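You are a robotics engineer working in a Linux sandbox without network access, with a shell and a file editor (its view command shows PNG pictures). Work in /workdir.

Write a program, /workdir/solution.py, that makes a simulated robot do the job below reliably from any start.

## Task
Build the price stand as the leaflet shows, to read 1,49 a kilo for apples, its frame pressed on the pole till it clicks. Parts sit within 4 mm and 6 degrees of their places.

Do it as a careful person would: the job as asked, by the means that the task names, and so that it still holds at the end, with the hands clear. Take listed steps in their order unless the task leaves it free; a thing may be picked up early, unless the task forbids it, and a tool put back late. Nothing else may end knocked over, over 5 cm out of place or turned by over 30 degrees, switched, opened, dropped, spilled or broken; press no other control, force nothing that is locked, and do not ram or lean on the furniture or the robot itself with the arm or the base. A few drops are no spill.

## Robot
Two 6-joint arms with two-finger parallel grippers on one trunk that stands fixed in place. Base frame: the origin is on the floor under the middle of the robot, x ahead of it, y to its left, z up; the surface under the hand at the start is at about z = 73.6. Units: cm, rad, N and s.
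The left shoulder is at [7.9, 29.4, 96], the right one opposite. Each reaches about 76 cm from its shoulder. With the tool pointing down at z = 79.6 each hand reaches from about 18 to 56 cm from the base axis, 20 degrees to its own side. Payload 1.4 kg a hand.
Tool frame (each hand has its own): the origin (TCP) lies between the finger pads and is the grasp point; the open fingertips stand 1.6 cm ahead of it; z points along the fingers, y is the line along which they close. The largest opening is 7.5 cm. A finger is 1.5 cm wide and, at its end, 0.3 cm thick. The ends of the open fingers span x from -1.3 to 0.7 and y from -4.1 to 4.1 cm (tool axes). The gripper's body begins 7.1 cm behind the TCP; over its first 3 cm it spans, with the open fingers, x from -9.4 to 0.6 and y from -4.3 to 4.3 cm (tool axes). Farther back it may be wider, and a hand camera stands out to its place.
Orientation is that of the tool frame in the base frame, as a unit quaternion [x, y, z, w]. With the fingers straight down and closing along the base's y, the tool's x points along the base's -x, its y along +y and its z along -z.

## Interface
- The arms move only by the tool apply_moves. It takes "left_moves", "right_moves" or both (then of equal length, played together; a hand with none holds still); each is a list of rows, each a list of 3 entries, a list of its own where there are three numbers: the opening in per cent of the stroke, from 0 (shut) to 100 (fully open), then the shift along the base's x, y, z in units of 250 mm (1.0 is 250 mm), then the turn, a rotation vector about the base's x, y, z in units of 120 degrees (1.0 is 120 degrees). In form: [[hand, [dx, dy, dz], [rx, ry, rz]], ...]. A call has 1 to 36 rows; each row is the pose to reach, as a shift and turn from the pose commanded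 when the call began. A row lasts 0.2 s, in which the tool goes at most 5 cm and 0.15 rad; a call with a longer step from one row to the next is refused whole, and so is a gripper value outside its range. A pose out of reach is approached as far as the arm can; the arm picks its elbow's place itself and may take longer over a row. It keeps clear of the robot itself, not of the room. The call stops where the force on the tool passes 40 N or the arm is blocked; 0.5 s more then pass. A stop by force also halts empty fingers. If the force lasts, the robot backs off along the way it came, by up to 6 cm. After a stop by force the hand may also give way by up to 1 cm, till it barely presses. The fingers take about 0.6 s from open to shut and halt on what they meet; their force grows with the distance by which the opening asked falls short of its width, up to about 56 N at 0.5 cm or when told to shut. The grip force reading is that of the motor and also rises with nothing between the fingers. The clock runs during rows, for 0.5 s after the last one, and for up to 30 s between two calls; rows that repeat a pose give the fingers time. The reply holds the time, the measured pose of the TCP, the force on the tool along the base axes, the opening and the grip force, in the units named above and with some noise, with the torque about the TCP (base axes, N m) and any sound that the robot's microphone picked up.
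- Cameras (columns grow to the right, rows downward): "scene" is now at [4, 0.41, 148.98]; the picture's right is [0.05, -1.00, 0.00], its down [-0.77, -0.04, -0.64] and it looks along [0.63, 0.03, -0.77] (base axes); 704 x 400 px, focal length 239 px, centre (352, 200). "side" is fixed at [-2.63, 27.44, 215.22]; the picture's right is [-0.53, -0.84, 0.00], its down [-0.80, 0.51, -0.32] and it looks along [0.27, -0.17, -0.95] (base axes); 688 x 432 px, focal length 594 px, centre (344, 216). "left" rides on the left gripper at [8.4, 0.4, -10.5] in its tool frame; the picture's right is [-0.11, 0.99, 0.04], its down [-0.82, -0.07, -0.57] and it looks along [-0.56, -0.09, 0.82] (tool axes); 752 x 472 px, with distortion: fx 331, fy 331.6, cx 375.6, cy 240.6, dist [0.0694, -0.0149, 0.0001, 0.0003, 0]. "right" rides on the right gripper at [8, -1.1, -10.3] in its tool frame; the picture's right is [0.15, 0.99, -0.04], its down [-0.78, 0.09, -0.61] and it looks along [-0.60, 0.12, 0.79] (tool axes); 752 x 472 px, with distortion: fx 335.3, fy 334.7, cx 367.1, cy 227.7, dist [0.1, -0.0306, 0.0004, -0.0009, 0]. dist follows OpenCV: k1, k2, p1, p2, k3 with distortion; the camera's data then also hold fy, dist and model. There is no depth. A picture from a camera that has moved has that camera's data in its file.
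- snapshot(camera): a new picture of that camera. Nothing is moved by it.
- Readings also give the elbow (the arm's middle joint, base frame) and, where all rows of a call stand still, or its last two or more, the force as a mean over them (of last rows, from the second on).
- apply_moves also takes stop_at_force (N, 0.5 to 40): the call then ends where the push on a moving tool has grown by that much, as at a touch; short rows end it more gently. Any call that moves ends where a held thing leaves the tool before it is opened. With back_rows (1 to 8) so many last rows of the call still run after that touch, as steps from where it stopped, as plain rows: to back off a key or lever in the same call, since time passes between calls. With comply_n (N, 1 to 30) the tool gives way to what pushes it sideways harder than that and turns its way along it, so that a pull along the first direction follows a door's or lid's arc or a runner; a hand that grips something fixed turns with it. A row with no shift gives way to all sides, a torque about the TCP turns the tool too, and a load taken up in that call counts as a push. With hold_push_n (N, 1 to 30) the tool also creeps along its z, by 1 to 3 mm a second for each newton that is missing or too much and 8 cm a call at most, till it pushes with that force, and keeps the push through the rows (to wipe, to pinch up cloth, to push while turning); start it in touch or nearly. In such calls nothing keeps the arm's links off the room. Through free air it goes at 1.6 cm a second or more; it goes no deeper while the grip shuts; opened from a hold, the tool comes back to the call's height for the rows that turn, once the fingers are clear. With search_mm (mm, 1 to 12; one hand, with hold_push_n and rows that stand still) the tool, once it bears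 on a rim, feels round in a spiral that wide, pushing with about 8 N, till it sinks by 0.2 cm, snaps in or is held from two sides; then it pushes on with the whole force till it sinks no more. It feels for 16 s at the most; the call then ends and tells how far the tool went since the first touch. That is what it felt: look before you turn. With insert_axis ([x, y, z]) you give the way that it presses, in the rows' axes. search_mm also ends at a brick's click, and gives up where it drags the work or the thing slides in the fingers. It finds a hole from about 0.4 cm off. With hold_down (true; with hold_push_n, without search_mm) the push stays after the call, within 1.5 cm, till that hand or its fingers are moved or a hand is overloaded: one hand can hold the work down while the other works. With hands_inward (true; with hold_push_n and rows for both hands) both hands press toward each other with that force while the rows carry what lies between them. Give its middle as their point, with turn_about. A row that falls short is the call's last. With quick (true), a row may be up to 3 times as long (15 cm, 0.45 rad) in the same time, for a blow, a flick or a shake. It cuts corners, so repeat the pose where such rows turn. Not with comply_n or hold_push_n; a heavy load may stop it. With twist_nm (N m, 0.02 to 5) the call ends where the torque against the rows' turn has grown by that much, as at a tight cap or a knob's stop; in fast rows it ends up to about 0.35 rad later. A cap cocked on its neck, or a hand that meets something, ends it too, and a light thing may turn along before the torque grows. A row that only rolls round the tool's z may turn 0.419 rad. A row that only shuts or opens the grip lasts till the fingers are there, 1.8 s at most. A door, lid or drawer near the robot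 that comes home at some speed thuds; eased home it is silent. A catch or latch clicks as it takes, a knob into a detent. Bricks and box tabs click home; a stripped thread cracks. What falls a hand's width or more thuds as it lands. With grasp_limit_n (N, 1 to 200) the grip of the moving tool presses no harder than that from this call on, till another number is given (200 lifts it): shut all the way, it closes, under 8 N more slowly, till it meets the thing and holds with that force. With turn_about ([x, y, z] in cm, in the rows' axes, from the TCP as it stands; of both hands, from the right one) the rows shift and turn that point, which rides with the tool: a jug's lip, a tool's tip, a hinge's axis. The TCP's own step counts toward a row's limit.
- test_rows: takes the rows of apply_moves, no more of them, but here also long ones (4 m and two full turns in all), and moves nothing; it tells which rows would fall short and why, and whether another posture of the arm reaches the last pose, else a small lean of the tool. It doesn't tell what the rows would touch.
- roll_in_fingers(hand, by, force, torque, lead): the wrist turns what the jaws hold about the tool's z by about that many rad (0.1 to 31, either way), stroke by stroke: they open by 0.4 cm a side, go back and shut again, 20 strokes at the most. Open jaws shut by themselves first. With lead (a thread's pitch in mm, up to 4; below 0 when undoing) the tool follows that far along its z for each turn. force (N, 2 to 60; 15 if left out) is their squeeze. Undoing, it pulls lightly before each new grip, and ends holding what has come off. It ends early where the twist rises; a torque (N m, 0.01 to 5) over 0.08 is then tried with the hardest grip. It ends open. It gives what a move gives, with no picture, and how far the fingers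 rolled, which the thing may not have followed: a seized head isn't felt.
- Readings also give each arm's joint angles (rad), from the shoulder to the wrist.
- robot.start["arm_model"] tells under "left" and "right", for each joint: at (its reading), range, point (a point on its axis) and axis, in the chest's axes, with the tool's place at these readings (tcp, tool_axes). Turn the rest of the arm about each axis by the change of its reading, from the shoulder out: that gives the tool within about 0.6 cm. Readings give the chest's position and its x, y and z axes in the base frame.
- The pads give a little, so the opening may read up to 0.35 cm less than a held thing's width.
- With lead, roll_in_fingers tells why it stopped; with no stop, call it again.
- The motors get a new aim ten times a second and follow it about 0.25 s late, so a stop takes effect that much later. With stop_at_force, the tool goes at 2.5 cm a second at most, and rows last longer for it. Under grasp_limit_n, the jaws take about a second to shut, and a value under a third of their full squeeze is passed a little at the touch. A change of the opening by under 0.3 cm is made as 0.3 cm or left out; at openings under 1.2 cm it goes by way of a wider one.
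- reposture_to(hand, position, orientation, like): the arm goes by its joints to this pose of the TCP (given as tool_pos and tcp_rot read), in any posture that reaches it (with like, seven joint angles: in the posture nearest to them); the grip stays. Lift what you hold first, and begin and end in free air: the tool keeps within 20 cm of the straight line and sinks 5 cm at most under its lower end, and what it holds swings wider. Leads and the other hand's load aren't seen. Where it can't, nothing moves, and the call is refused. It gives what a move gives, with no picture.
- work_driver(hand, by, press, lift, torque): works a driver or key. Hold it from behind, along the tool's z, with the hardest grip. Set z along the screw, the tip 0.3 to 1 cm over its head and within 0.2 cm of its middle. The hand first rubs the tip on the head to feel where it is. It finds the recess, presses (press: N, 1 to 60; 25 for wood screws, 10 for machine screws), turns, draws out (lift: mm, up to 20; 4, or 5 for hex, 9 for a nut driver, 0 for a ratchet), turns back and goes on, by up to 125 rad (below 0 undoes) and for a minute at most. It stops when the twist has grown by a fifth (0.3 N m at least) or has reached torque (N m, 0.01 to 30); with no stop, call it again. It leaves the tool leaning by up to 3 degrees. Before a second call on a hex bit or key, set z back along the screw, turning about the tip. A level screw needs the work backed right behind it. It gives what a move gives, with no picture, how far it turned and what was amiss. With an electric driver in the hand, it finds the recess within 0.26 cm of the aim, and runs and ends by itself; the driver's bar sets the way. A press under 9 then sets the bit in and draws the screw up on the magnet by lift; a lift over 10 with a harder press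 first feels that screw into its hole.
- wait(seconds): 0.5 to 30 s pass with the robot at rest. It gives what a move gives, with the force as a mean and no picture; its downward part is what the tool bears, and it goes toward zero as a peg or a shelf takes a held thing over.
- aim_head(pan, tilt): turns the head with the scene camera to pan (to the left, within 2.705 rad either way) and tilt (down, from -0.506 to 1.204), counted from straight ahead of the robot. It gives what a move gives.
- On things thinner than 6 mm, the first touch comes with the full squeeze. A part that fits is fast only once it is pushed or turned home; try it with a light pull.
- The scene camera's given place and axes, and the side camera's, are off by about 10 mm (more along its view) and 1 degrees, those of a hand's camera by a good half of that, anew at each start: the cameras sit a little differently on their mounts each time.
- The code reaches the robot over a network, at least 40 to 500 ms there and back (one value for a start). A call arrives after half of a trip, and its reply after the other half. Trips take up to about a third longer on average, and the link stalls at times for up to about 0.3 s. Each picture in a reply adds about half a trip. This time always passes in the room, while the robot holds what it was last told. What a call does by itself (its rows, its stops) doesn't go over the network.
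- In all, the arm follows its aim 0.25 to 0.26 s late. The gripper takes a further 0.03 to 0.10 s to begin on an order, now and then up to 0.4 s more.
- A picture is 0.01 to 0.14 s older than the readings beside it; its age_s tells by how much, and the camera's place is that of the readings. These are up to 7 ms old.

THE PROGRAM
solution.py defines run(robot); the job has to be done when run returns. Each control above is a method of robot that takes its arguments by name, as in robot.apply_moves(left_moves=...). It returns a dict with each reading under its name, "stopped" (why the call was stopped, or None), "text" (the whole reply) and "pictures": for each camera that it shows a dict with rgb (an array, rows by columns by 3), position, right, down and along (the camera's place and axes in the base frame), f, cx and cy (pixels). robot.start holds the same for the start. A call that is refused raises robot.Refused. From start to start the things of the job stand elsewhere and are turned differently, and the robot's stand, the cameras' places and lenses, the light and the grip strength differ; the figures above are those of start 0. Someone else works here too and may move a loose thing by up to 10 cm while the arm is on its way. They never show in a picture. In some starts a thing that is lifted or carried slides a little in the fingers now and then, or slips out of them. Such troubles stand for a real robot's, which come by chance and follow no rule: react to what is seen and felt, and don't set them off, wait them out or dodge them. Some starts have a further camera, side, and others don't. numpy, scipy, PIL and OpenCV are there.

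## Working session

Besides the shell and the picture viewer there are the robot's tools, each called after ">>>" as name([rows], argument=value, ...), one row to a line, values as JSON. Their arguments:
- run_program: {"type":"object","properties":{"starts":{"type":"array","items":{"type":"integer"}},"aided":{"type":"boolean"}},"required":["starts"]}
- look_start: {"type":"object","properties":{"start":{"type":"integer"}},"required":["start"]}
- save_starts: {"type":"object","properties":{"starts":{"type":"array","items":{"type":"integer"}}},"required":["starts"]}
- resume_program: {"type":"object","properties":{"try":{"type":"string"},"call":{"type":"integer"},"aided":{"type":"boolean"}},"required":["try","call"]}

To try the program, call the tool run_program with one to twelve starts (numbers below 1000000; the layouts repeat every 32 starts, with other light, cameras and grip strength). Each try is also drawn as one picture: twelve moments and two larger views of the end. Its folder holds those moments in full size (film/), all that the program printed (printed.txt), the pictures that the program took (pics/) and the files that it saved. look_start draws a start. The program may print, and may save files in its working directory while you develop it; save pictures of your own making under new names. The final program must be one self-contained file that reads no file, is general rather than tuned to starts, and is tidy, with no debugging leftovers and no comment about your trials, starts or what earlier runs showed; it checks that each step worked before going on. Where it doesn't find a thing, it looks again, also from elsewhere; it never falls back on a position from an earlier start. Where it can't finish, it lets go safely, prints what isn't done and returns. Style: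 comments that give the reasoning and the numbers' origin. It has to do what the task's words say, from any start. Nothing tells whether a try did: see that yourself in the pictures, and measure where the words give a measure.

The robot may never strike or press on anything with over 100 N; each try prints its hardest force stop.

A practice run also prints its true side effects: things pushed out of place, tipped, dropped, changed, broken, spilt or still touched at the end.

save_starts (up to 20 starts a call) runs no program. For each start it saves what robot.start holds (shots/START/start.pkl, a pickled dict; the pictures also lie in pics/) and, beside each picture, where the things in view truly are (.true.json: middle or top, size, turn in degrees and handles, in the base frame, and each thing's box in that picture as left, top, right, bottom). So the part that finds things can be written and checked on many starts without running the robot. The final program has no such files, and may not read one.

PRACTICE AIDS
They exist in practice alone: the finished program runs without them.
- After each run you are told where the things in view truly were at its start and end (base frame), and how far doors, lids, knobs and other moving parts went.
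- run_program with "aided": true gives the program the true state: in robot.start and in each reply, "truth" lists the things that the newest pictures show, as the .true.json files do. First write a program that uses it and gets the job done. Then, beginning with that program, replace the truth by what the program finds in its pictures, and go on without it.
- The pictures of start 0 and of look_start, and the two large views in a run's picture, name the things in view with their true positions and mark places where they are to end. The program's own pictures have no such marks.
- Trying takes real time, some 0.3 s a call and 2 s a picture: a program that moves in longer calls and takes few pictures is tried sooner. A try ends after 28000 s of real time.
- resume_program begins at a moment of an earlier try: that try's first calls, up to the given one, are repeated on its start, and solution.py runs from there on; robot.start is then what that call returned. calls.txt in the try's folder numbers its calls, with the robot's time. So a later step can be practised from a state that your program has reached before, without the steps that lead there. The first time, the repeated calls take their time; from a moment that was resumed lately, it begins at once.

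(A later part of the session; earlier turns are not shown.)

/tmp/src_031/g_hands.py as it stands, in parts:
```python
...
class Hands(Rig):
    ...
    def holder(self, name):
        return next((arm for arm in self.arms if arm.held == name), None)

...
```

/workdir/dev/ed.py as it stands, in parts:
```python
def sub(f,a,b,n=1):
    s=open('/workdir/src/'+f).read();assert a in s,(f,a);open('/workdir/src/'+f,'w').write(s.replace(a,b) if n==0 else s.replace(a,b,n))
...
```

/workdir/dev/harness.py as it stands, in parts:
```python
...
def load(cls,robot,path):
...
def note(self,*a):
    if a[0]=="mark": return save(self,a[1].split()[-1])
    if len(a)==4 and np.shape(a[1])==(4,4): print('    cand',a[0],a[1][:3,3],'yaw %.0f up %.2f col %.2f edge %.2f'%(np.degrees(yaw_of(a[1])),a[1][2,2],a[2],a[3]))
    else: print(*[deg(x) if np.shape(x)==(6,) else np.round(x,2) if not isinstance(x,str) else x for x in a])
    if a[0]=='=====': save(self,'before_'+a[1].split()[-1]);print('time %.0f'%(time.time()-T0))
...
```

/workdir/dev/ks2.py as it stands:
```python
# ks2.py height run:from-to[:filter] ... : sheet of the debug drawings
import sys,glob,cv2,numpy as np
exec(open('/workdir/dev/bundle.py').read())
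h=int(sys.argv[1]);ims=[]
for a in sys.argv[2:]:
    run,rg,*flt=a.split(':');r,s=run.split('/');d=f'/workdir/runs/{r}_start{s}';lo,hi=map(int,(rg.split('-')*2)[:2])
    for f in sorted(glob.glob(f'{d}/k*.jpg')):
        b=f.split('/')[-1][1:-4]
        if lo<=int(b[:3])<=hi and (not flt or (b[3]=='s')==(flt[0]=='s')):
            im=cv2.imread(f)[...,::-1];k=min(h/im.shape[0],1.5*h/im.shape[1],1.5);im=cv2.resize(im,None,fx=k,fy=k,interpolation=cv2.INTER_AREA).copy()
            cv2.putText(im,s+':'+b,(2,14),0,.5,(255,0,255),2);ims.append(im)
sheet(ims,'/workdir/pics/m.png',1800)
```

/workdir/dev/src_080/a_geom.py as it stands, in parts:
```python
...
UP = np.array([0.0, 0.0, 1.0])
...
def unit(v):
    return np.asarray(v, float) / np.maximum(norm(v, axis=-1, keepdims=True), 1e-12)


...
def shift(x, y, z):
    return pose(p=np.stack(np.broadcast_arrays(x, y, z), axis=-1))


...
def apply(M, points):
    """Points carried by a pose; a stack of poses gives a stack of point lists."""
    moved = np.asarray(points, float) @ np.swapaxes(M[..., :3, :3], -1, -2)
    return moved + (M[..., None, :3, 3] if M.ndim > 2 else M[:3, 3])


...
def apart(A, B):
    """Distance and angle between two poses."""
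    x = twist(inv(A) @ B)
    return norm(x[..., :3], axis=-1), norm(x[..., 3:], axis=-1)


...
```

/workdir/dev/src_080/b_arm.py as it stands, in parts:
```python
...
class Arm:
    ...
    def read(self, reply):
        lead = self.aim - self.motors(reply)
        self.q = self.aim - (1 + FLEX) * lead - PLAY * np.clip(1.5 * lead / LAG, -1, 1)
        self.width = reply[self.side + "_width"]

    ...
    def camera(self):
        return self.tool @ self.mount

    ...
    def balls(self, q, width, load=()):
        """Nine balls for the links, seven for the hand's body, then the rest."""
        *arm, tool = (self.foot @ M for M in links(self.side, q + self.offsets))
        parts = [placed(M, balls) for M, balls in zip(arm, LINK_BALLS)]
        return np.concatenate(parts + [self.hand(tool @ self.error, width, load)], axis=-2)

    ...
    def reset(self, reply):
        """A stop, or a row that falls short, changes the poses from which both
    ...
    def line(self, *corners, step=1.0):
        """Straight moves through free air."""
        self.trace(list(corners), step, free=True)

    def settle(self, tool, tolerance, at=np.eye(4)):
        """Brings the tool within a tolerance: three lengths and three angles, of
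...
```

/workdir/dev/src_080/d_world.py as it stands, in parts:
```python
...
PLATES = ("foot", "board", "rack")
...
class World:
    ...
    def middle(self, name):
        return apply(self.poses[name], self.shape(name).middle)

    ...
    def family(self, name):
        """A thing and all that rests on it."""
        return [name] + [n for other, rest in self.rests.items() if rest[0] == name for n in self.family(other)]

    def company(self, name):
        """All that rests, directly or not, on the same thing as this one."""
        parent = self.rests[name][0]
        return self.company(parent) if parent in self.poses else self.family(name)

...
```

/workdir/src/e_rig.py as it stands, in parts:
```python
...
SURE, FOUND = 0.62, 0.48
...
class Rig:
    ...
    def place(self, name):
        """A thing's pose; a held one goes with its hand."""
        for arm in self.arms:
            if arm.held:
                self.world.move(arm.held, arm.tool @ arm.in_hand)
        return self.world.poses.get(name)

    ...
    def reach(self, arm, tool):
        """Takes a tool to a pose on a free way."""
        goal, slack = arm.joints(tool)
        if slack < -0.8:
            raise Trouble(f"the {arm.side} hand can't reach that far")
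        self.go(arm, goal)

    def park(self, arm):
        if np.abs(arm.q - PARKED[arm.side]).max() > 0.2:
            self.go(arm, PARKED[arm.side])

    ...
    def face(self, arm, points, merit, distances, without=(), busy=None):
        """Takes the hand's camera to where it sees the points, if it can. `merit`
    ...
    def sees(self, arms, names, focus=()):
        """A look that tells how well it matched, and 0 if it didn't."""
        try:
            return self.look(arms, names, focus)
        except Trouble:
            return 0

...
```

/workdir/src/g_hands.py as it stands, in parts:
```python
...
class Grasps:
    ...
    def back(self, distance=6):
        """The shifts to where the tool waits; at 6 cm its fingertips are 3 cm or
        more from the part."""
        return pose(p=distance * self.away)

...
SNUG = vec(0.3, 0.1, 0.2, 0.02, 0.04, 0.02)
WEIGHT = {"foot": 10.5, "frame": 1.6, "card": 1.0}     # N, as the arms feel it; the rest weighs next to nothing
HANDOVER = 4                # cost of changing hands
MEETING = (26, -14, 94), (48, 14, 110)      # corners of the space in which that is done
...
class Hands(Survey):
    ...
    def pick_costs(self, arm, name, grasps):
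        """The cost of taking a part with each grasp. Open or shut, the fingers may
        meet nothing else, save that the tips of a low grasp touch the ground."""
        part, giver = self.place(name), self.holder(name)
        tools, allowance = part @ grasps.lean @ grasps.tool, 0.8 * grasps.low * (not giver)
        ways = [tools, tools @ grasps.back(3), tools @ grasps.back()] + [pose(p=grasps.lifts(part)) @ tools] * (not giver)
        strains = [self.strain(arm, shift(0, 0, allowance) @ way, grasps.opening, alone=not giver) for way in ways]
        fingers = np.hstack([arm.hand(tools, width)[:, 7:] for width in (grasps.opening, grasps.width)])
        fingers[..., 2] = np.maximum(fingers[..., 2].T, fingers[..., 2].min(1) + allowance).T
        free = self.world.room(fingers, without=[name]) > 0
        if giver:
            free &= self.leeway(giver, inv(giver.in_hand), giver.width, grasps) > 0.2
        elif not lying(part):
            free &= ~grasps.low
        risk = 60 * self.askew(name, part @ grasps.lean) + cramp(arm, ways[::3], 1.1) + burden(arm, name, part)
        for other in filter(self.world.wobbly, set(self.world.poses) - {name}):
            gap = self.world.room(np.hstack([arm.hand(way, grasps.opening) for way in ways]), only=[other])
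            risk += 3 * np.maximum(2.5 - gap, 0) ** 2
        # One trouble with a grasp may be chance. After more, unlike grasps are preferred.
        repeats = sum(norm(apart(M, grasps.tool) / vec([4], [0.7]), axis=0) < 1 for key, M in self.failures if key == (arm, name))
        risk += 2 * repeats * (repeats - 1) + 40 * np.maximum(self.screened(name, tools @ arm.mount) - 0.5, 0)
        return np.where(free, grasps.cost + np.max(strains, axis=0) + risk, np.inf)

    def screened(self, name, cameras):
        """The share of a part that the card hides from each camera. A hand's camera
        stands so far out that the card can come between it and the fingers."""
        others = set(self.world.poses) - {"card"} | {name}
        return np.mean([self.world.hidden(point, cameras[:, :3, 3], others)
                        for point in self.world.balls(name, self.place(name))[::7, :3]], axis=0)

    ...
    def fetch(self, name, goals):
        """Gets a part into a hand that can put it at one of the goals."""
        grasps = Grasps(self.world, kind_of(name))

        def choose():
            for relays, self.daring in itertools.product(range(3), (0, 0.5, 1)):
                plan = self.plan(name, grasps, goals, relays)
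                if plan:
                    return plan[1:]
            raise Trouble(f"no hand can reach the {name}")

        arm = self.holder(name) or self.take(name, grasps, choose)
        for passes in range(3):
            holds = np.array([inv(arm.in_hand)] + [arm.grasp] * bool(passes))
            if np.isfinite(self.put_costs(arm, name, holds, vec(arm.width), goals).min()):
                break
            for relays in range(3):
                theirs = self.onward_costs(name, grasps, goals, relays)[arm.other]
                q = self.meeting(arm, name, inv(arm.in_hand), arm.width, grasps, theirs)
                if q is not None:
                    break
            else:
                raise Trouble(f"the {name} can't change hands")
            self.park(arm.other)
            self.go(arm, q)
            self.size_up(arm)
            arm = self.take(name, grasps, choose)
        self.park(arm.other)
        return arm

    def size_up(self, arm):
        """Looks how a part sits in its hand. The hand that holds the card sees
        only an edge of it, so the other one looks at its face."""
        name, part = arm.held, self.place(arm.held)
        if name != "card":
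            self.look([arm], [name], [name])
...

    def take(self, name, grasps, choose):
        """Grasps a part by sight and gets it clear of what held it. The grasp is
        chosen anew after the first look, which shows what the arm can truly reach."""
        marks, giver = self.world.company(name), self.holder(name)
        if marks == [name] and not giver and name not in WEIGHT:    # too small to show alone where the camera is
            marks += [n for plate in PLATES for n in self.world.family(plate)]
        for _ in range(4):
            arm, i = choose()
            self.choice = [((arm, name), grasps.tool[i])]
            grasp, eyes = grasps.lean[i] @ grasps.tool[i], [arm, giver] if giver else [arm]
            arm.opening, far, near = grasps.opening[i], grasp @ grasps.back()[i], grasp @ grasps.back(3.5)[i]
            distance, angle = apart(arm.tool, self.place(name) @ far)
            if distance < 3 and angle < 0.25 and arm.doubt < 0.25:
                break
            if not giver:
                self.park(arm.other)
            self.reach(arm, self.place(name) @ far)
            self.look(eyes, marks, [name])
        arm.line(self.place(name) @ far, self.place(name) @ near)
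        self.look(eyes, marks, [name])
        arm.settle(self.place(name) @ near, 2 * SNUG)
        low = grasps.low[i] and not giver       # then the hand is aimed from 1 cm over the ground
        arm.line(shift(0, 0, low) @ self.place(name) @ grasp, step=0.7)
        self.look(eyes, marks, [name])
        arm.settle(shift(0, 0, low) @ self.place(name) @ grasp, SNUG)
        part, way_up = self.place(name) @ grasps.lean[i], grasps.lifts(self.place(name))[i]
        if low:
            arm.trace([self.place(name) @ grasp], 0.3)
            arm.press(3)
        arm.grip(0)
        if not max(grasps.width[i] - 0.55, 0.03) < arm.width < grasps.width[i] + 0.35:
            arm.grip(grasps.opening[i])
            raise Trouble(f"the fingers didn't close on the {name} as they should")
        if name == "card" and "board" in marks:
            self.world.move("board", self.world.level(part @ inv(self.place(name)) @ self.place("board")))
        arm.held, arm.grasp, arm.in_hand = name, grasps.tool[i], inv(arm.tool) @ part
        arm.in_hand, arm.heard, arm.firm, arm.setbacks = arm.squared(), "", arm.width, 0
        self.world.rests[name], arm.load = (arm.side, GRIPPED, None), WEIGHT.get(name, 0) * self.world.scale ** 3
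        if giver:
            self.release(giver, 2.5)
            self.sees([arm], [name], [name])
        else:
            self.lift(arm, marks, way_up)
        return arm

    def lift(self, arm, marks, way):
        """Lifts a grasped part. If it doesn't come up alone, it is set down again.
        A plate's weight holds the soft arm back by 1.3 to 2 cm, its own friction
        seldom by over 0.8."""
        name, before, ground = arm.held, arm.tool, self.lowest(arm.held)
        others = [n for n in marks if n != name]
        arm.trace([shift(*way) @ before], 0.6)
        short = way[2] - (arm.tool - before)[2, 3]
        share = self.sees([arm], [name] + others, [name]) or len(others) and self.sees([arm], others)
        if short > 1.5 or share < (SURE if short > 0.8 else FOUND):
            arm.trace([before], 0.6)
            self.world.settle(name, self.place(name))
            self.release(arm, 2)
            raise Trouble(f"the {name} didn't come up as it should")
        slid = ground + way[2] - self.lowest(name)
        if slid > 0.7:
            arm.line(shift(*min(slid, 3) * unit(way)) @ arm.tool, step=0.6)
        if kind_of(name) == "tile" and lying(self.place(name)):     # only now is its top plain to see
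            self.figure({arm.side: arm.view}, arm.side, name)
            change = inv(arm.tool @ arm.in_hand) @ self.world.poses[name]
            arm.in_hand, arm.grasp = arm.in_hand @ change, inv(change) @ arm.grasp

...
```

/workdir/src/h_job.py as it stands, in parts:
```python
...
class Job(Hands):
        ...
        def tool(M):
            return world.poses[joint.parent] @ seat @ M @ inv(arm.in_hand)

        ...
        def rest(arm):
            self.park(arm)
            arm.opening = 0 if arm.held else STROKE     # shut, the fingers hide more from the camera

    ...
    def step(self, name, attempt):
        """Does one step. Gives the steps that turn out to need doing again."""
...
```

```bash
cd /workdir; python3 - <<'E'
exec(open('/workdir/dev/ed.py').read())
sub('g_hands.py','40 * np.maximum(self.screened','16 * np.maximum(self.screened')
sub('g_hands.py','''        marks, giver = self.world.company(name), self.holder(name)
''','''        marks, giver, look = self.world.company(name), self.holder(name), self.look
''')
sub('g_hands.py','''                self.park(arm.other)
            self.reach(arm, self.place(name) @ far)
            self.look(eyes, marks, [name])
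        arm.line(self.place(name) @ far, self.place(name) @ near)
        self.look(eyes, marks, [name])
''','''                self.park(arm.other)
                if look == self.look and self.screened(name, self.place(name) @ [far, grasp] @ arm.mount).max() > 0.7:
                    # Then the part is seen from over the card first, and the readings may have to do for the rest.
                    over = unit(apply(self.place(name) @ far, arm.mount[:3, 3]) + 10 * UP - self.world.middle(name))
                    self.face(arm, self.world.balls(name, self.place(name))[::4, :3], lambda u: 3 * u @ over, (20, 24, 28), [name])
                    self.look(eyes, marks, [name])
                    look = self.sees
            self.reach(arm, self.place(name) @ far)
            look(eyes, marks, [name])
        arm.line(self.place(name) @ far, self.place(name) @ near)
        look(eyes, marks, [name])
''')
sub('g_hands.py','''step=0.7)
        self.look(eyes, marks, [name])
''','''step=0.7)
        look(eyes, marks, [name])
''')
sub('g_hands.py','(SURE if short > 0.8 else FOUND)','(SURE if short > 0.8 and others else FOUND)')
E
dev/build.sh dev/harness.py dev/quiet.py; cat dev/lg.sh dev/tr.sh dev/sum.sh
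```

```text
2571 solution.py
#!/bin/bash
# lg.sh run from to : compact log between calls
awk -v a=$2 -v b=$3 '{if(match($0,/(look|mv|seek| )\[[0-9]+\]/)){s=substr($0,RSTART,RLENGTH);gsub(/[^0-9]/,"",s);n=s+0} if(n>=a&&n<=b)print}' /workdir/runs/$1*/log.txt | grep -v "^time\|checkpoint\|${NOC:- cand }" | sed -E 's/ q \[[^]]*\]//; s/([0-9]\.[0-9])[0-9]([] ])/\1\2/g; s/ +/ /g; s/\[ /[/g; s/ \]/]/g; s/ doubt\[[^]]*\] [0-9.]+s//' | cut -c1-${4:-230}
#!/bin/bash
# tr.sh run : each trouble with the last call number before it
for d in /workdir/runs/$1*; do echo "${d##*/}"; awk '{if(match($0,/(look|mv|seek| )\[[0-9]+\]/)){s=substr($0,RSTART,RLENGTH);gsub(/[^0-9]/,"",s);n=s+0} if($0~/^Trouble/){sub(/Trouble with the /,""); print "  ",n,substr($0,1,70)}}' $d/log.txt; done
#!/bin/bash
cd /workdir; date
for d in runs/$1*; do echo -n "${d#runs/}: "; grep -E "^(=====|height|try|station|Trouble|\w+Error|Not done)|NOTE|calls" $d/log.txt | sed -E 's/^try 2 \[.* -[12]\.[0-9]* *\]$//; s/^height -?0(\.[01][0-9]*)?$//; s/^try 12$//; s/.*NOTE \[.heard: snap.\]//; s/apply_moves: NOTE.*left the tool.*/SLIP/; s/Trouble.*left the tool.*//; s/hand out of reach, approached as far as the arm can: row [0-9]*//; s/apply_moves: NOTE//; s/===== (tile )?(..).*/|\2/; s/Trouble with the [a-z ]*:/!/; s/ +/ /g' | grep -v '^$' | grep -v "\['stops so far: [0-9]*'\]" | cut -c1-130 | tr '\n' ' '; echo; done
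```

>>> run_program(starts=[816,848,880])

```text
start 816: the program ran to its end; ended at 873 s after 377 calls; force stops 0; side effects: none; picture: runs/083_start816/film.png
truly, at the start (base frame, cm): price stand foot middle [44.6, 1.5, 75.5], turned -135.0 degrees; square pole middle [44.4, 16.5, 79.5], turned -99.0 degrees; figure one tile middle [37.8, -29.1, 78.0], turned -127.0 degrees; figure four tile middle [44.5, -34.2, 78.0], turned -127.0 degrees; figure nine tile middle [47.0, -16.5, 78.0], turned -127.0 degrees; kilo tile middle [54.1, -21.9, 78.0], turned -127.0 degrees; apple card middle [50.3, 31.6, 81.7], turned -94.0 degrees; price frame middle [57.7, 24.5, 75.0], turned 87.0 degrees; figure seven tile middle [42.3, -22.8, 78.0], turned -127.0 degrees; parts board middle [45.2, 28.7, 75.6], turned -94.0 degrees; tile rack middle [45.9, -25.4, 75.3], turned -127.0 degrees; figure six tile middle [49.4, -28.1, 78.0], turned -127.0 degrees
truly, at the end (base frame, cm): price stand foot middle [30.4, -0.6, 75.5], turned -136.0 degrees; square pole middle [30.4, -0.6, 79.3], turned -136.0 degrees; figure one tile middle [24.8, 4.4, 88.4], turned -46.0 degrees; figure four tile middle [28.3, 0.8, 88.4], turned -46.0 degrees; figure nine tile middle [31.7, -2.8, 88.4], turned -46.0 degrees; kilo tile middle [35.2, -6.4, 88.4], turned -46.0 degrees; apple card middle [30.8, -0.3, 92.1], turned -46.0 degrees; price frame middle [30.4, -0.6, 86.3], turned -46.0 degrees; parts board middle [45.2, 28.7, 75.6], turned -94.0 degrees; figure six tile middle [49.5, -28.2, 78.0], turned -127.0 degrees; figure seven tile middle [42.4, -22.8, 78.0], turned -127.0 degrees; tile rack middle [45.9, -25.5, 75.3], turned -127.0 degrees

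start 848: the program ran to its end; ended at 857 s after 365 calls; force stops 0; side effects: none; picture: runs/083_start848/film.png
truly, at the start (base frame, cm): price stand foot middle [44.6, 1.5, 75.5], turned -135.0 degrees; square pole middle [44.4, 16.5, 79.5], turned -99.0 degrees; figure one tile middle [37.8, -29.1, 78.0], turned -127.0 degrees; figure four tile middle [44.5, -34.2, 78.0], turned -127.0 degrees; figure nine tile middle [47.0, -16.5, 78.0], turned -127.0 degrees; kilo tile middle [54.1, -21.9, 78.0], turned -127.0 degrees; apple card middle [50.3, 31.6, 81.7], turned -94.0 degrees; price frame middle [57.7, 24.5, 75.0], turned 87.0 degrees; parts board middle [45.2, 28.7, 75.6], turned -94.0 degrees; figure seven tile middle [42.3, -22.8, 78.0], turned -127.0 degrees; figure six tile middle [49.4, -28.1, 78.0], turned -127.0 degrees; tile rack middle [45.9, -25.4, 75.3], turned -127.0 degrees
truly, at the end (base frame, cm): price stand foot middle [33.0, -1.9, 75.5], turned -106.0 degrees; square pole middle [33.0, -1.9, 79.3], turned -106.0 degrees; figure one tile middle [34.4, 5.4, 88.4], turned -106.0 degrees; figure four tile middle [33.1, 0.6, 88.4], turned -106.0 degrees; figure nine tile middle [31.7, -4.1, 88.4], turned -106.0 degrees; kilo tile middle [30.3, -8.9, 88.4], turned -106.0 degrees; apple card middle [33.2, -2.0, 92.1], turned -106.0 degrees; price frame middle [33.0, -1.9, 86.3], turned -106.0 degrees; parts board middle [45.2, 28.7, 75.6], turned -94.0 degrees; figure seven tile middle [42.4, -22.9, 78.0], turned -126.0 degrees; figure six tile middle [49.4, -28.0, 78.0], turned -126.0 degrees; tile rack middle [46.0, -25.5, 75.3], turned -126.0 degrees

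start 880: the program ran to its end; ended at 755 s after 317 calls; force stops 0; side effects: none; picture: runs/083_start880/film.png
truly, at the start (base frame, cm): price stand foot middle [44.6, 1.5, 75.5], turned -135.0 degrees; square pole middle [44.4, 16.5, 79.5], turned -99.0 degrees; figure one tile middle [37.8, -29.1, 78.0], turned -127.0 degrees; figure four tile middle [44.5, -34.2, 78.0], turned -127.0 degrees; figure nine tile middle [47.0, -16.5, 78.0], turned -127.0 degrees; kilo tile middle [54.1, -21.9, 78.0], turned -127.0 degrees; apple card middle [50.3, 31.6, 81.7], turned -94.0 degrees; price frame middle [57.7, 24.5, 75.0], turned 87.0 degrees; figure seven tile middle [42.3, -22.8, 78.0], turned -127.0 degrees; tile rack middle [45.9, -25.4, 75.3], turned -127.0 degrees; figure six tile middle [49.4, -28.1, 78.0], turned -127.0 degrees; parts board middle [45.2, 28.7, 75.6], turned -94.0 degrees; leaflet middle [72.7, 0.6, 87.1], turned -92.0 degrees
truly, at the end (base frame, cm): price stand foot middle [29.3, -2.0, 75.5], turned 166.0 degrees; square pole middle [29.3, -2.0, 79.3], turned -104.0 degrees; figure one tile middle [30.6, 5.4, 88.4], turned -104.0 degrees; figure four tile middle [29.4, 0.6, 88.4], turned -104.0 degrees; figure nine tile middle [28.2, -4.2, 88.4], turned -104.0 degrees; kilo tile middle [27.0, -9.0, 88.4], turned -104.0 degrees; apple card middle [29.8, -2.0, 92.1], turned -104.0 degrees; price frame middle [29.3, -2.0, 86.3], turned -104.0 degrees; parts board middle [45.3, 28.7, 75.6], turned -94.0 degrees; figure six tile middle [49.4, -28.1, 78.0], turned -127.0 degrees; figure seven tile middle [42.3, -22.8, 78.0], turned -127.0 degrees; tile rack middle [45.9, -25.5, 75.3], turned -127.0 degrees
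```

```bash
cd /workdir; dev/tr.sh 083; dev/lg.sh 083_start816 69 112 170; echo; dev/lg.sh 083_start848 69 100 170
```

```text
083_start816
083_start848
   113 frame: the frame can't be seen where expected
083_start880
 look[69] l+r S[0.7] foot:0.92/0.8 pole:0.82/0.7 dl[0.1 -0.0 0.0 0.0 0.1 -0.0] dr[-0.0 -0.0 -0.0 0.0 -0.0 0.0] d_pole[-0.0 0.0 -0.0 0.0 -0.0 -0.2]
height -0.03
===== frame
 mv[70] r travel 39.1 miss [-0.1 0.2 -0.5] F [1.0, -0.4, 0.3]
 mv[71] l travel 37.4 miss [0.1 0.2 -0.0] F [-5.7, -0.6, 0.0]
 look[72] l S[0.71, 0.5] frame:0.7 dl[-0.2 -0.7 0.2 0.9 -0.7 -0.8] d_frame[0.1 0.0 0.3 -0.2 1.6 0.0]
 mv[74] l travel 10.2 miss [0.4 -0.1 0.6] F [-3.8, 0.7, 1.2]
 look[75] l S[0.75, 0.3] frame:0.8 dl[0.6 0.3 -0.1 -0.6 1.0 -0.4] d_frame[0.2 0.0 0.1 0.0 -0.2 -0.1]
 mv[77] l travel 8.8 miss [-0.0 0. -0.0] F [-6.4, -1.4, -0.2]
 look[78] l S[0.77, 0.5] frame:0.8 dl[0.2 -0.2 -0.0 0.1 -0.0 0.0] d_frame[-0.0 0.0 0.0 0.0 0.2 0.2]
 mv[79] l travel 7.8 miss [-0.1 -0.0 -0.2] F [6.9, -0.1, 0.1]
 look[80] l S[0.41, 0.51, 0.3] frame:0.5 dl[-0.3 0.0 0.5 -0.8 -0.3 -0.9] d_frame[0.0 0.2 -0.2 -2.0 -1.6 -1.2]
 mv[81] l travel 4.5 miss [-0.1 0.1 -0.2] F [4.9, -1.1, 0.0]
 look[82] l S[0.74, 0.5] frame:0.9 dl[-0.2 -0.0 -0.1 0.4 -0.5 -0.4] d_frame[0.0 -0.2 -0.2 0.8 -1.3 1.5]
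 mv[83] l trace 2.9 miss [-0.0 0.1 0.1] F [0.0, 0.4, 0.6]
 look[84] l S[0.7] frame:0.8 dl[-0.0 -0. -0.0 -0. -0.0 0.] d_frame[0. -0.0 -0.0 0.2 -0. -0.0]
 mv[85] l trace 3.8 miss [-0.0 0.0 0.3] F [-0.7, 0.4, 7.1]
 look[86] l S[0.7] frame:0.9 dl[-0.0 0.0 -0.0 0.0 -0.0 -0.0] d_frame[-0.0 -0.1 -0.0 0.3 -0.3 0.2]
 mv[87] l settle 0.5 miss [0.1 0.0 0.5] F [1.2, 0.3, 8.8] w4.99
 mv[88] l settle 0.5 miss [0.0 0.0 0.4] F [-1.4, 1.1, 8.5] w4.99
 mv[89] l settle 0.5 miss [0.0 0.0 0.4] F [-2.0, 2.1, 7.9] w4.99
 mv[90] l settle 0.5 miss [0.1 0.0 0.4] F [-3.1, 0.6, 8.8] w4.99
 mv[91] l settle 0.5 miss [0.2 0.0 0.5] F [-1.2, 1.3, 8.7] w4.99
 mv[92] l grip 0.0 miss [-0.0 0.0 0.0] F [0.2, -0.4, 6.9] w2.30
 mv[94] l trace 3.0 miss [0.0 0.0 0.1] F [0.0, 0.4, -3.4]
 look[95] l S[0.48, 0.4] frame:0.9 dl[0. 0. 0. 0. -0. 0.] d_frame[0.0 -0.2 0.0 0.5 0.1 0.2]
 mv[96] l travel 40.6 miss [0.1 -0.2 1.3] F [2.0, -0.3, -0.1]
 look[97] l S[0.7] frame:0.7 dl[-0. -0. 0. 0. -0. -0.] d_frame[-0. -0. -0.2 5.7 -0.0 -0.2]
 mv[98] r travel 48.2 miss [0.0 -0.0 0.0] F [1.4, -0.3, 2.0]
 look[100] r+l S[0.7] frame:0.78/0.7 dr[-0.0 0.2 -0.3 -0.4 0.5 -0.4] dl[0.4 -0.0 0.1 0.7 0.4 0.5] d_frame[-0.1 -0.2 -0.3 0.4 -0.7 -0.5]
 mv[101] r trace 3.3 miss [-0.2 -0.1 -0.5] F [-1.5, -2.3, -1.2]
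 look[103] r+l S[0.7] frame:0.75/0.7 dr[-0.0 -0.0 -0.0 -0.0 -0. 0.0] dl[0. -0.0 -0.0 0.0 -0.0 0.0] d_frame[-0.0 0.0 -0.0 -0.0 -0.0 0.0]
 mv[104] r settle 0.5 miss [0.0 0.0 0.0] F [0.5, -0.4, 0.3] w4.80
 mv[105] r trace 3.5 miss [-0.1 -0.1 -0.2] F [-2.2, -2.7, -1.9]
 look[107] r+l S[0.7] frame:0.75/0.7 dr[0.0 -0. 0.0 0.0 0.1 -0.1] dl[-0.0 0.0 0. 0.0 -0.0 0.0] d_frame[0.0 0. 0.0 0.0 -0.0 -0.0]
 mv[108] r settle 0.4 miss [0.0 0.0 0.1] F [-0.9, -0.4, -0.4] w4.80
 mv[109] r grip 0.0 miss [0.0 -0.0 0.0] F [-1.3, 0.0, -0.4] w2.11
 mv[111] l grip 0.0 miss [-0.0 -0.0 -0.] F [0.4, -0.5, 1.0] w2.30

 look[70] l+r S[0.7] foot:0.91/0.8 pole:0.69/0.7 dl[0.0 0. -0.0 -0.0 0.0 0.0] dr[-0.0 -0.0 0.0 0.0 -0.0 0.0] d_pole[0.0 0.0 -0.0 -0.0 -0.0 -0.9]
height -0.01
===== frame
 mv[71] r travel 42.3 miss [-0. 0.0 -0.1] F [-1.2, 2.7, -2.8]
 mv[72] l travel 35.2 miss [-0.0 0.0 -0.0] F [-6.9, 0.6, -0.7]
 look[73] l S[0.82, 0.3] frame:0.8 dl[0.1 -0.2 -0.3 -0.0 0.6 0.0] d_frame[0.1 -0.1 0.0 -0.5 0.3 -0.9]
 mv[74] l travel 7.4 miss [0.1 -0.0 -0.1] F [5.2, -0.9, -0.2]
 look[75] l S[0.0, 0.0, -0.0] frame:0.0 dl[0. 0. 0. 0. 0. 0.] d_frame[0. 0. 0. 0. 0. 0.]
 mv[76] l travel 7.6 miss [0.0 -0.1 -0.1] F [-0.8, 0.2, 0.1]
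 look[77] l S[0.21, 0.65, 0.5] frame:0.6 dl[-2.3 -0.3 -0.1 -1.2 -5.0 0.7] d_frame[-0.9 -0.5 -0.1 -1.1 -2.9 -4.7]
 mv[78] l travel 17.7 miss [0.1 0.0 0.1] F [7.9, -2.5, 0.5]
 look[79] l S[0.37, 0.36, 0.3] frame:0.3 dl[0. 0. 0. 0. 0. 0.] d_frame[0. 0. 0. 0. 0. 0.]
 mv[81] l travel 7.3 miss [-0.7 0.1 -0.6] F [-6.9, 0.0, 0.5]
 look[82] l S[0.46, 0.54, 0.4] frame:0.5 dl[1.8 0.8 -0.0 0.2 1.6 3.9] d_frame[-0.7 0.2 -0.4 -1.4 1.6 0.9]
 mv[83] l trace 3.7 miss [0.1 -0.1 0.5] F [0.4, -0.8, 1.7]
 look[84] l S[0.6] frame:0.6 dl[0.0 0.0 0.0 -0.0 -0.0 0.0] d_frame[-0.1 0.0 -0.1 -0.3 -0.8 0.3]
 mv[85] l settle 0.6 miss [-0.2 0.0 -0.2] F [2.6, 0.9, 1.1] w7.49
 mv[86] l settle 0.4 miss [-0.2 0.0 -0.2] F [0.0, 0.9, -0.7] w7.49
 mv[87] l settle 0.3 miss [-0.2 0.0 -0.2] F [-2.1, 0.7, -0.8] w7.49
 mv[88] l settle 0.3 miss [-0.0 0.0 -0.0] F [-4.1, 1.1, -0.1] w7.49
 mv[89] l trace 3.4 miss [0.2 -0. 0.4] F [1.2, 0.1, 1.9]
 look[90] l S[0.6] frame:0.6 dl[0.0 0.0 -0.2 0.3 0.3 0.3] d_frame[-0.5 -0.5 -0.3 0.2 0.7 -0.8]
 mv[91] l settle 1.2 miss [0.3 -0.1 0.3] F [1.8, 0.8, 0.2] w7.49
 mv[92] l settle 0.5 miss [0.1 -0.0 0.1] F [3.0, -0.2, 0.5] w7.49
 mv[93] l settle 0.2 miss [0.0 -0.0 0.0] F [-1.4, 0.9, -0.3] w7.49
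 mv[94] l settle 0.1 miss [-0.1 0.0 -0.0] F [-3.7, -1.0, 0.7] w7.49
 mv[95] l settle 0.1 miss [-0.1 0.0 -0.0] F [-1.9, 0.7, 0.5] w7.49
 mv[96] l grip 0.0 miss [0.0 0.0 0.0] F [-0.4, 0.1, 2.1] w5.85
 mv[98] l trace 3.0 miss [0.5 -0.0 0.5] F [-1.6, -0.3, -2.6]
 look[99] l S[0.53, 0.5] frame:0.5 dl[0. 0. -0. 0. 0. 0.] d_frame[-0.1 -0.0 0.0 0.0 -0.5 0.7]
```

```bash
cd /workdir; dev/lg.sh 083_start848 100 130 170; python3 dev/ks2.py 220 083/816:72-95 083/848:73-113
```

```text
 mv[101] l travel 28.1 miss [0.2 -0.3 0.5] F [3.4, -0.5, -2.8]
 look[102] l S[0.5, 0.5] frame:0.5 dl[0. 0. -0. 0. 0. 0.] d_frame[-0.0 0.0 -0.0 0.0 0.0 -0.0]
 mv[104] r travel 53.6 miss [0.4 0.6 0.8] F [0.0, 0.2, 1.0]
 look[106] r+l S[0.51, 0.5] frame:0.72/0.5 dr[0.7 -0.3 -0.3 0.9 0.9 2.6] dl[-0.7 -0.0 0.5 0.6 2.1 0.1] d_frame[-0.7 -0. 0.0 0.5 -0.5 2.0]
 mv[107] r trace 4.2 miss [-0.0 -0.1 -0.5] F [-0.6, 0.9, 1.1]
 look[109] r+l S[0.55, 0.5] frame:0.79/0.5 dr[0.0 -0.0 0.1 0.1 -0.0 0.1] dl[0.0 0.0 0.0 0. 0.0 0.0] d_frame[-0. -0.0 0. 0.0 0.1 -0.1]
 mv[110] r settle 0.6 miss [0.1 -0.0 -0.2] F [1.7, 2.0, -0.1] w4.81
 mv[111] r trace 3.2 miss [-0.4 0.4 0.5] F [-4.2, -0.2, 3.9]
 look[113] r+l S[0.19, 0.4] frame:0.74/0.4 dr[0. 0. 0. 0. 0. 0.] dl[0. 0. 0. 0. 0. 0.] d_frame[0. 0. 0. 0. 0. 0.]
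Trouble with the frame: the frame can't be seen where expected
===== frame
 mv[115] r trace 5.0 miss [0.1 -0. 0.0] F [1.4, -1.0, -1.0]
 mv[117] r travel 54.1 miss [-0.0 -0.0 -0.1] F [0.4, 0.0, -1.4]
 [118] apply_moves: NOTE ['heard: thud, thud', 'stopped in row 9 (left hand): the held thing left the tool; the commanded pose is now the measured one']
 mv[122] l travel 40.4 miss [0.5 0.4 0.6] F [2.2, 0.4, 0.8]
 seek[124] foot scene True 0.7s table
 seek[124] board scene True 0.9s table
 seek[124] rack scene True 1.6s table
 seek[124] frame scene True 0.7s table
 mv[125] r travel 52.4 miss [-0.0 -0.1 -0.2] F [-4.9, -2.5, 0.0]
 look[126] r S[0.7] foot:1.0 board:0.9 rack:0.7 dr[-0.0 0.0 0.6 -0.1 0.2 -0.3]
 seek[126] frame right True 0.7s table
 mv[127] r travel 10.2 miss [-0.2 -0.0 -0.1] F [2.7, 1.0, -0.8]
 look[128] r S[0.82, 0.4] frame:0.8 dr[0.1 0.0 0.0 -0.4 0.3 -0.1] d_frame[-0.0 0.0 -0.0 0.1 -0.4 0.3]
 mv[129] r trace 2.7 miss [-0.0 -0.0 -0.2] F [-1.8, -0.9, 1.0]
 look[130] r S[0.8] frame:0.8 dr[0.0 -0.0 0.0 -0. 0.0 0.0] d_frame[-0.0 0.1 0.0 0.1 0.1 -0.0]
```

View /workdir/pics/m.png

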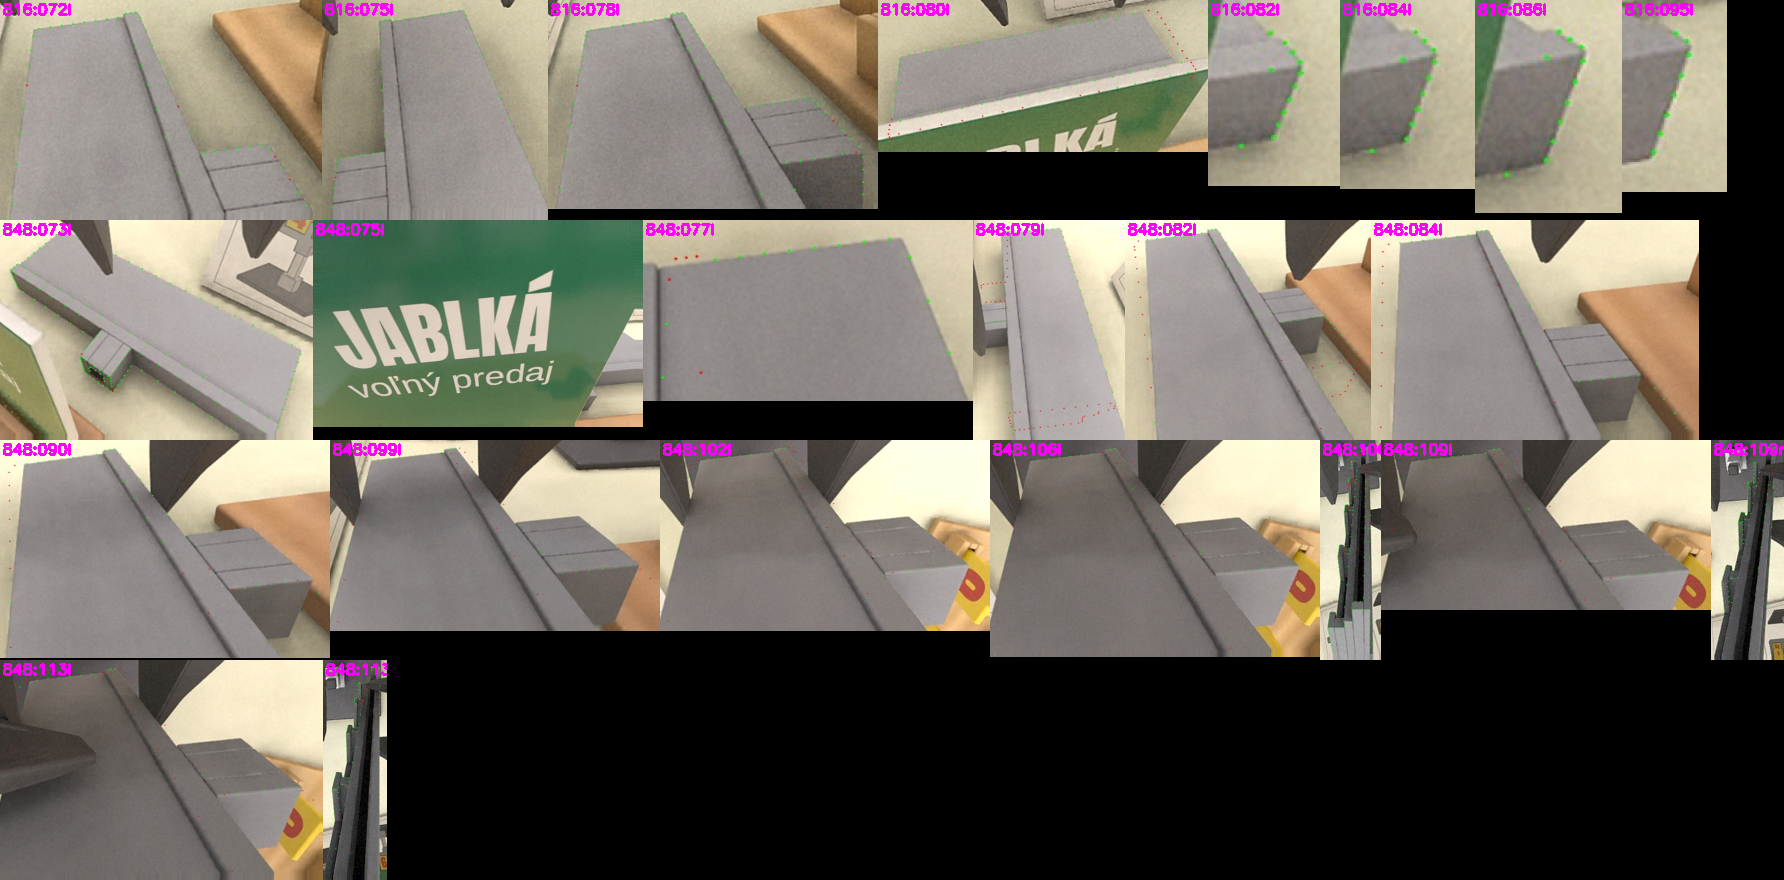

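```bash
cd /workdir; python3 - <<'E'
exec(open('/workdir/dev/ed.py').read())
f='/workdir/src/g_hands.py';s=open(f).read()
a=s.index('    def take(self');b=s.index('        arm.settle(shift(0, 0, low)')
s=s[:a]+'''    def take(self, name, grasps, choose):
        """Grasps a part by sight and gets it clear of what held it. The grasp is
        chosen anew after the first look, which shows what the arm can truly reach.
        If the card will hide the part, that is looked at from over the card, and the
        readings have to do from there on."""
        marks, giver = self.world.company(name), self.holder(name)
        if marks == [name] and not giver and name not in WEIGHT:    # too small to show alone where the camera is
            marks += [n for plate in PLATES for n in self.world.family(plate)]
        for looks in range(4):
            arm, i = choose()
            self.choice = [((arm, name), grasps.tool[i])]
            grasp, eyes = grasps.lean[i] @ grasps.tool[i], [arm, giver] if giver else [arm]
            arm.opening, far, near = grasps.opening[i], grasp @ grasps.back()[i], grasp @ grasps.back(3.5)[i]
            distance, angle = apart(arm.tool, self.place(name) @ far)
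            cameras = self.place(name) @ [far, grasp] @ arm.mount
            blind = not giver and self.screened(name, cameras).max() > SLIVER
            if arm.doubt < 0.25 and (looks if blind else distance < 3 and angle < 0.25):
                break
            if not giver:
                self.park(arm.other)
            if blind:
                over = unit(cameras[0, :3, 3] + 10 * UP - self.world.middle(name))
                self.face(arm, self.world.balls(name, self.place(name))[::4, :3], lambda u: 3 * u @ over, (20, 24, 28), [name])
            else:
                self.reach(arm, self.place(name) @ far)
            self.look(eyes, marks, [name])

        def watch():
            if not blind:
                self.look(eyes, marks, [name])

        if blind:
            self.reach(arm, self.place(name) @ far)
        arm.line(self.place(name) @ far, self.place(name) @ near)
        watch()
        arm.settle(self.place(name) @ near, 2 * SNUG)
        low = grasps.low[i] and not giver       # then the hand is aimed from 1 cm over the ground
        arm.line(shift(0, 0, low) @ self.place(name) @ grasp, step=0.7)
        watch()
'''+s[b:]
open(f,'w').write(s)
sub('g_hands.py','''        share = self.sees([arm], [name] + others, [name]) or len(others) and self.sees([arm], others)
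''','''        if self.screened(name, arm.camera[None]).max() > SLIVER:
            share = FOUND
        else:
            share = self.sees([arm], [name] + others, [name]) or len(others) and self.sees([arm], others)
''')
sub('g_hands.py','''HANDOVER = 4 ''','''SLIVER = 0.6                # with more of a part hidden, the rest can be fitted 2 cm and 5 degrees amiss
HANDOVER = 4 ''')
E
cat > dev/x_blind.py <<'E'
def run(robot):
    g=load(Job,robot,'/workdir/runs/083_start816/state_before_frame.pkl')
    for a in g.arms: a.reset(robot.start)
    for k in range(1,6):
        try: g.note('=====','frame');g.step('frame',k);break
        except Trouble as t: print('Trouble with the x:',t)
    print('calls',g.robot.n)
E
ls runs/083_start816/state*; dev/build.sh dev/harness.py dev/x_blind.py dev/quiet.py
```

```text
runs/083_start816/state_before_card.pkl
runs/083_start816/state_before_check.pkl
runs/083_start816/state_before_foot.pkl
runs/083_start816/state_before_four.pkl
runs/083_start816/state_before_frame.pkl
runs/083_start816/state_before_kilo.pkl
runs/083_start816/state_before_nine.pkl
runs/083_start816/state_before_one.pkl
runs/083_start816/state_before_pole.pkl
runs/083_start816/state_before_survey.pkl
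runs/083_start816/state_card.pkl
runs/083_start816/state_end.pkl
runs/083_start816/state_four.pkl
runs/083_start816/state_frame.pkl
runs/083_start816/state_kilo.pkl
runs/083_start816/state_nine.pkl
runs/083_start816/state_one.pkl
runs/083_start816/state_pole.pkl
2591 solution.py
```

>>> resume_program(try="082_start816", call=72)

```text
start 816: the program ran to its end; ended at 421 s after 96 calls; force stops 0; side effects: none; picture: runs/084_start816/film.png
truly, at the start (base frame, cm): price stand foot middle [44.6, 1.5, 75.5], turned -135.0 degrees; square pole middle [44.4, 16.5, 79.5], turned -99.0 degrees; figure one tile middle [37.8, -29.1, 78.0], turned -127.0 degrees; figure four tile middle [44.5, -34.2, 78.0], turned -127.0 degrees; figure nine tile middle [47.0, -16.5, 78.0], turned -127.0 degrees; kilo tile middle [54.1, -21.9, 78.0], turned -127.0 degrees; apple card middle [50.3, 31.6, 81.7], turned -94.0 degrees; price frame middle [57.7, 24.5, 75.0], turned 87.0 degrees; figure seven tile middle [42.3, -22.8, 78.0], turned -127.0 degrees; parts board middle [45.2, 28.7, 75.6], turned -94.0 degrees; tile rack middle [45.9, -25.4, 75.3], turned -127.0 degrees; figure six tile middle [49.4, -28.1, 78.0], turned -127.0 degrees
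truly, at the end (base frame, cm): price stand foot middle [30.9, -3.1, 75.5], turned -136.0 degrees; square pole middle [30.9, -3.1, 79.3], turned -136.0 degrees; figure one tile middle [37.8, -29.1, 78.0], turned -127.0 degrees; figure four tile middle [44.5, -34.2, 78.0], turned -127.0 degrees; figure nine tile middle [47.0, -16.5, 78.0], turned -127.0 degrees; kilo tile middle [54.1, -21.9, 78.0], turned -127.0 degrees; apple card middle [50.5, 31.6, 81.6], turned -94.0 degrees; price frame middle [30.9, -3.1, 86.3], turned -46.0 degrees; parts board middle [45.3, 28.7, 75.6], turned -94.0 degrees; figure seven tile middle [42.3, -22.8, 78.0], turned -127.0 degrees; tile rack middle [45.9, -25.4, 75.3], turned -127.0 degrees; figure six tile middle [49.4, -28.1, 78.0], turned -127.0 degrees; leaflet middle [72.7, 0.6, 87.1], turned -92.0 degrees
```

```bash
cd /workdir; dev/tr.sh 084; dev/lg.sh 084_start816 69 125 150
```

```text
084_start816
   84 x: the fingers didn't close on the frame as they should
   103 x: the fingers didn't close on the frame as they should
 seek[73] foot scene True 0.7s table
 seek[73] board scene True 0.9s table
 seek[73] rack scene True 1.5s table
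 seek[73] frame scene True 0.7s table
 mv[74] l travel 41.2 miss [1.1 0.0 0.2] F [-6.2, -0.5, -0.9]
 look[75] l S[0.0, 0.0] foot:0.0 board:0.0 rack:0.0 dl[0. 0. 0. 0. 0. 0.]
 seek[75] frame left True 0.9s table
 mv[76] l travel 2.5 miss [-0.0 0.0 -0.2] F [6.9, -0.3, 0.6]
 look[77] l S[0.68, 0.3] frame:0.6 dl[-0.0 0.1 -0.1 -0.1 -0.0 0.1] d_frame[-0.0 -0.0 -0.0 -0.1 0.1 0.5]
 mv[78] l travel 7.8 miss [-0.2 -0.1 -0.2] F [3.9, -0.6, -0.2]
 mv[79] l trace 2.2 miss [-0.3 0.1 -0.1] F [0.1, -0.7, 1.2]
 mv[80] l trace 3.4 miss [0.6 0.0 1.7] F [-0.7, -0.6, 9.5]
 mv[81] l settle 1.8 miss [0.6 0.0 1.7] F [-5.2, 0.2, 8.3] w4.99
 mv[82] l grip 0.0 miss [-0.0 0.0 0.0] F [-4.0, 0.1, 4.4] w0.00
 mv[84] l grip 0.0 miss [0.0 -0. 0.0] F [-0.8, 0.3, 4.7] w4.96
Trouble with the x: the fingers didn't close on the frame as they should
===== frame
 mv[86] l trace 5.0 miss [0.1 -0.0 0.0] F [5.2, -0.1, -0.5]
 mv[87] l travel 41.7 miss [0.0 0.1 -0.0] F [2.1, 1.6, 1.3]
 seek[89] foot scene True 0.6s table
 seek[89] board scene True 0.9s table
 seek[89] rack scene True 1.5s table
 seek[89] frame scene True 0.7s table
 mv[90] l travel 41.4 miss [0.9 0. -0.3] F [-5.8, 1.9, -0.7]
 look[91] l S[0.0, 0.0] foot:0.0 board:0.0 rack:0.0 dl[0. 0. 0. 0. 0. 0.]
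 seek[91] frame left True 0.8s table
 mv[92] l travel 6.8 miss [-0.1 0.1 -0.3] F [-6.5, 0.9, -0.4]
 look[93] l S[0.73, 0.4] frame:0.7 dl[0.1 -0.5 -0.2 -0.3 -0.6 0.8] d_frame[-0.1 -0.0 0.2 2.5 1.7 1.9]
 mv[95] l travel 8.5 miss [0.0 -0.0 0.0] F [-6.2, 0.7, 0.4]
 look[96] l S[0.81, 0.3] frame:0.8 dl[0.4 0.2 -0.0 0.6 -0.1 -0.0] d_frame[0.1 0.1 0.1 1.0 0.7 -0.5]
 mv[97] l travel 6.1 miss [-0.1 -0.0 -0.2] F [4.7, 1.1, 0.3]
 mv[98] l trace 2.4 miss [-0.0 -0.0 0.0] F [0.6, -0.1, 1.5]
 mv[99] l trace 3.6 miss [-0.0 0.0 1.1] F [-3.1, 0.5, 6.0]
 mv[100] l settle 1.1 miss [-0.0 0.0 1.1] F [-2.9, 1.3, 7.0] w4.96
 mv[101] l grip 0.0 miss [0.0 0. 0.0] F [-0.5, 0.1, 4.7] w0.00
 mv[103] l grip 0.0 miss [-0.0 0.0 -0.] F [-0.4, -0.4, 4.2] w4.93
Trouble with the x: the fingers didn't close on the frame as they should
===== frame
 mv[105] l trace 5.0 miss [0.3 -0.2 0.1] F [5.1, -0.3, -1.5]
 mv[106] l travel 41.5 miss [0.2 0.2 0.2] F [2.3, 2.5, 1.6]
 seek[108] foot scene True 0.6s table
 seek[108] board scene True 0.9s table
 seek[108] rack scene True 1.5s table
 seek[108] frame scene True 0.7s table
 mv[109] l travel 42.2 miss [0.2 -0.2 -0.5] F [-6.6, 0.0, -1.2]
 look[110] l S[0.0, 0.0] foot:0.0 board:0.6 rack:0.0 dl[0. 0. 0. 0. 0. 0.]
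 seek[110] frame left True 0.7s table
 mv[111] l travel 2.9 miss [0.1 -0.1 0.1] F [1.7, 0.1, -1.3]
 look[112] l S[0.71, 0.3] frame:0.7 dl[0.2 -0.3 -0.3 -0.3 0.4 -0.5] d_frame[0.1 -0.1 0.0 -0.0 -0.6 -2.2]
 mv[113] l travel 9.0 miss [0.0 0.0 -0.0] F [5.0, 0.6, -0.2]
 mv[114] l trace 2.3 miss [0.0 0.0 -0.2] F [0.5, 1.0, 2.8]
 mv[115] l trace 3.3 miss [-0.1 -0.0 0.8] F [0.5, 0.1, 6.8]
 mv[116] l settle 0.8 miss [-0.1 0.0 0.7] F [-3.5, -0.6, 8.2] w4.99
 mv[117] l grip 0.0 miss [0.0 -0.0 0.0] F [-0.9, -0.3, 5.4] w2.27
 mv[119] l trace 3.0 miss [0.1 0.0 0.2] F [1.3, 0.4, -3.3]
 mv[120] l travel 33.7 miss [0.4 0.0 0.9] F [2.4, -0.3, -2.4]
 look[121] l S[0.7] frame:0.7 dl[-0. 0. 0. -0. -0. 0.] d_frame[0.0 -0.4 -0.9 0.4 -0.7 0.0]
 mv[122] r travel 53.5 miss [-0. -0.0 -0.1] F [0.5, -0.3, 1.2]
 look[124] r+l S[0.7] frame:0.81/0.7 dr[0.0 0.2 -0.1 -0.8 0.5 -0.3] dl[0.2 0.0 0.2 0.4 0.0 0.3] d_frame[0.0 -0.2 -0.1 0.1 -0.4 -0.3]
 mv[125] r trace 2.7 miss [-0.2 0.0 -0.3] F [-1.9, -1.4, -0.9]
```

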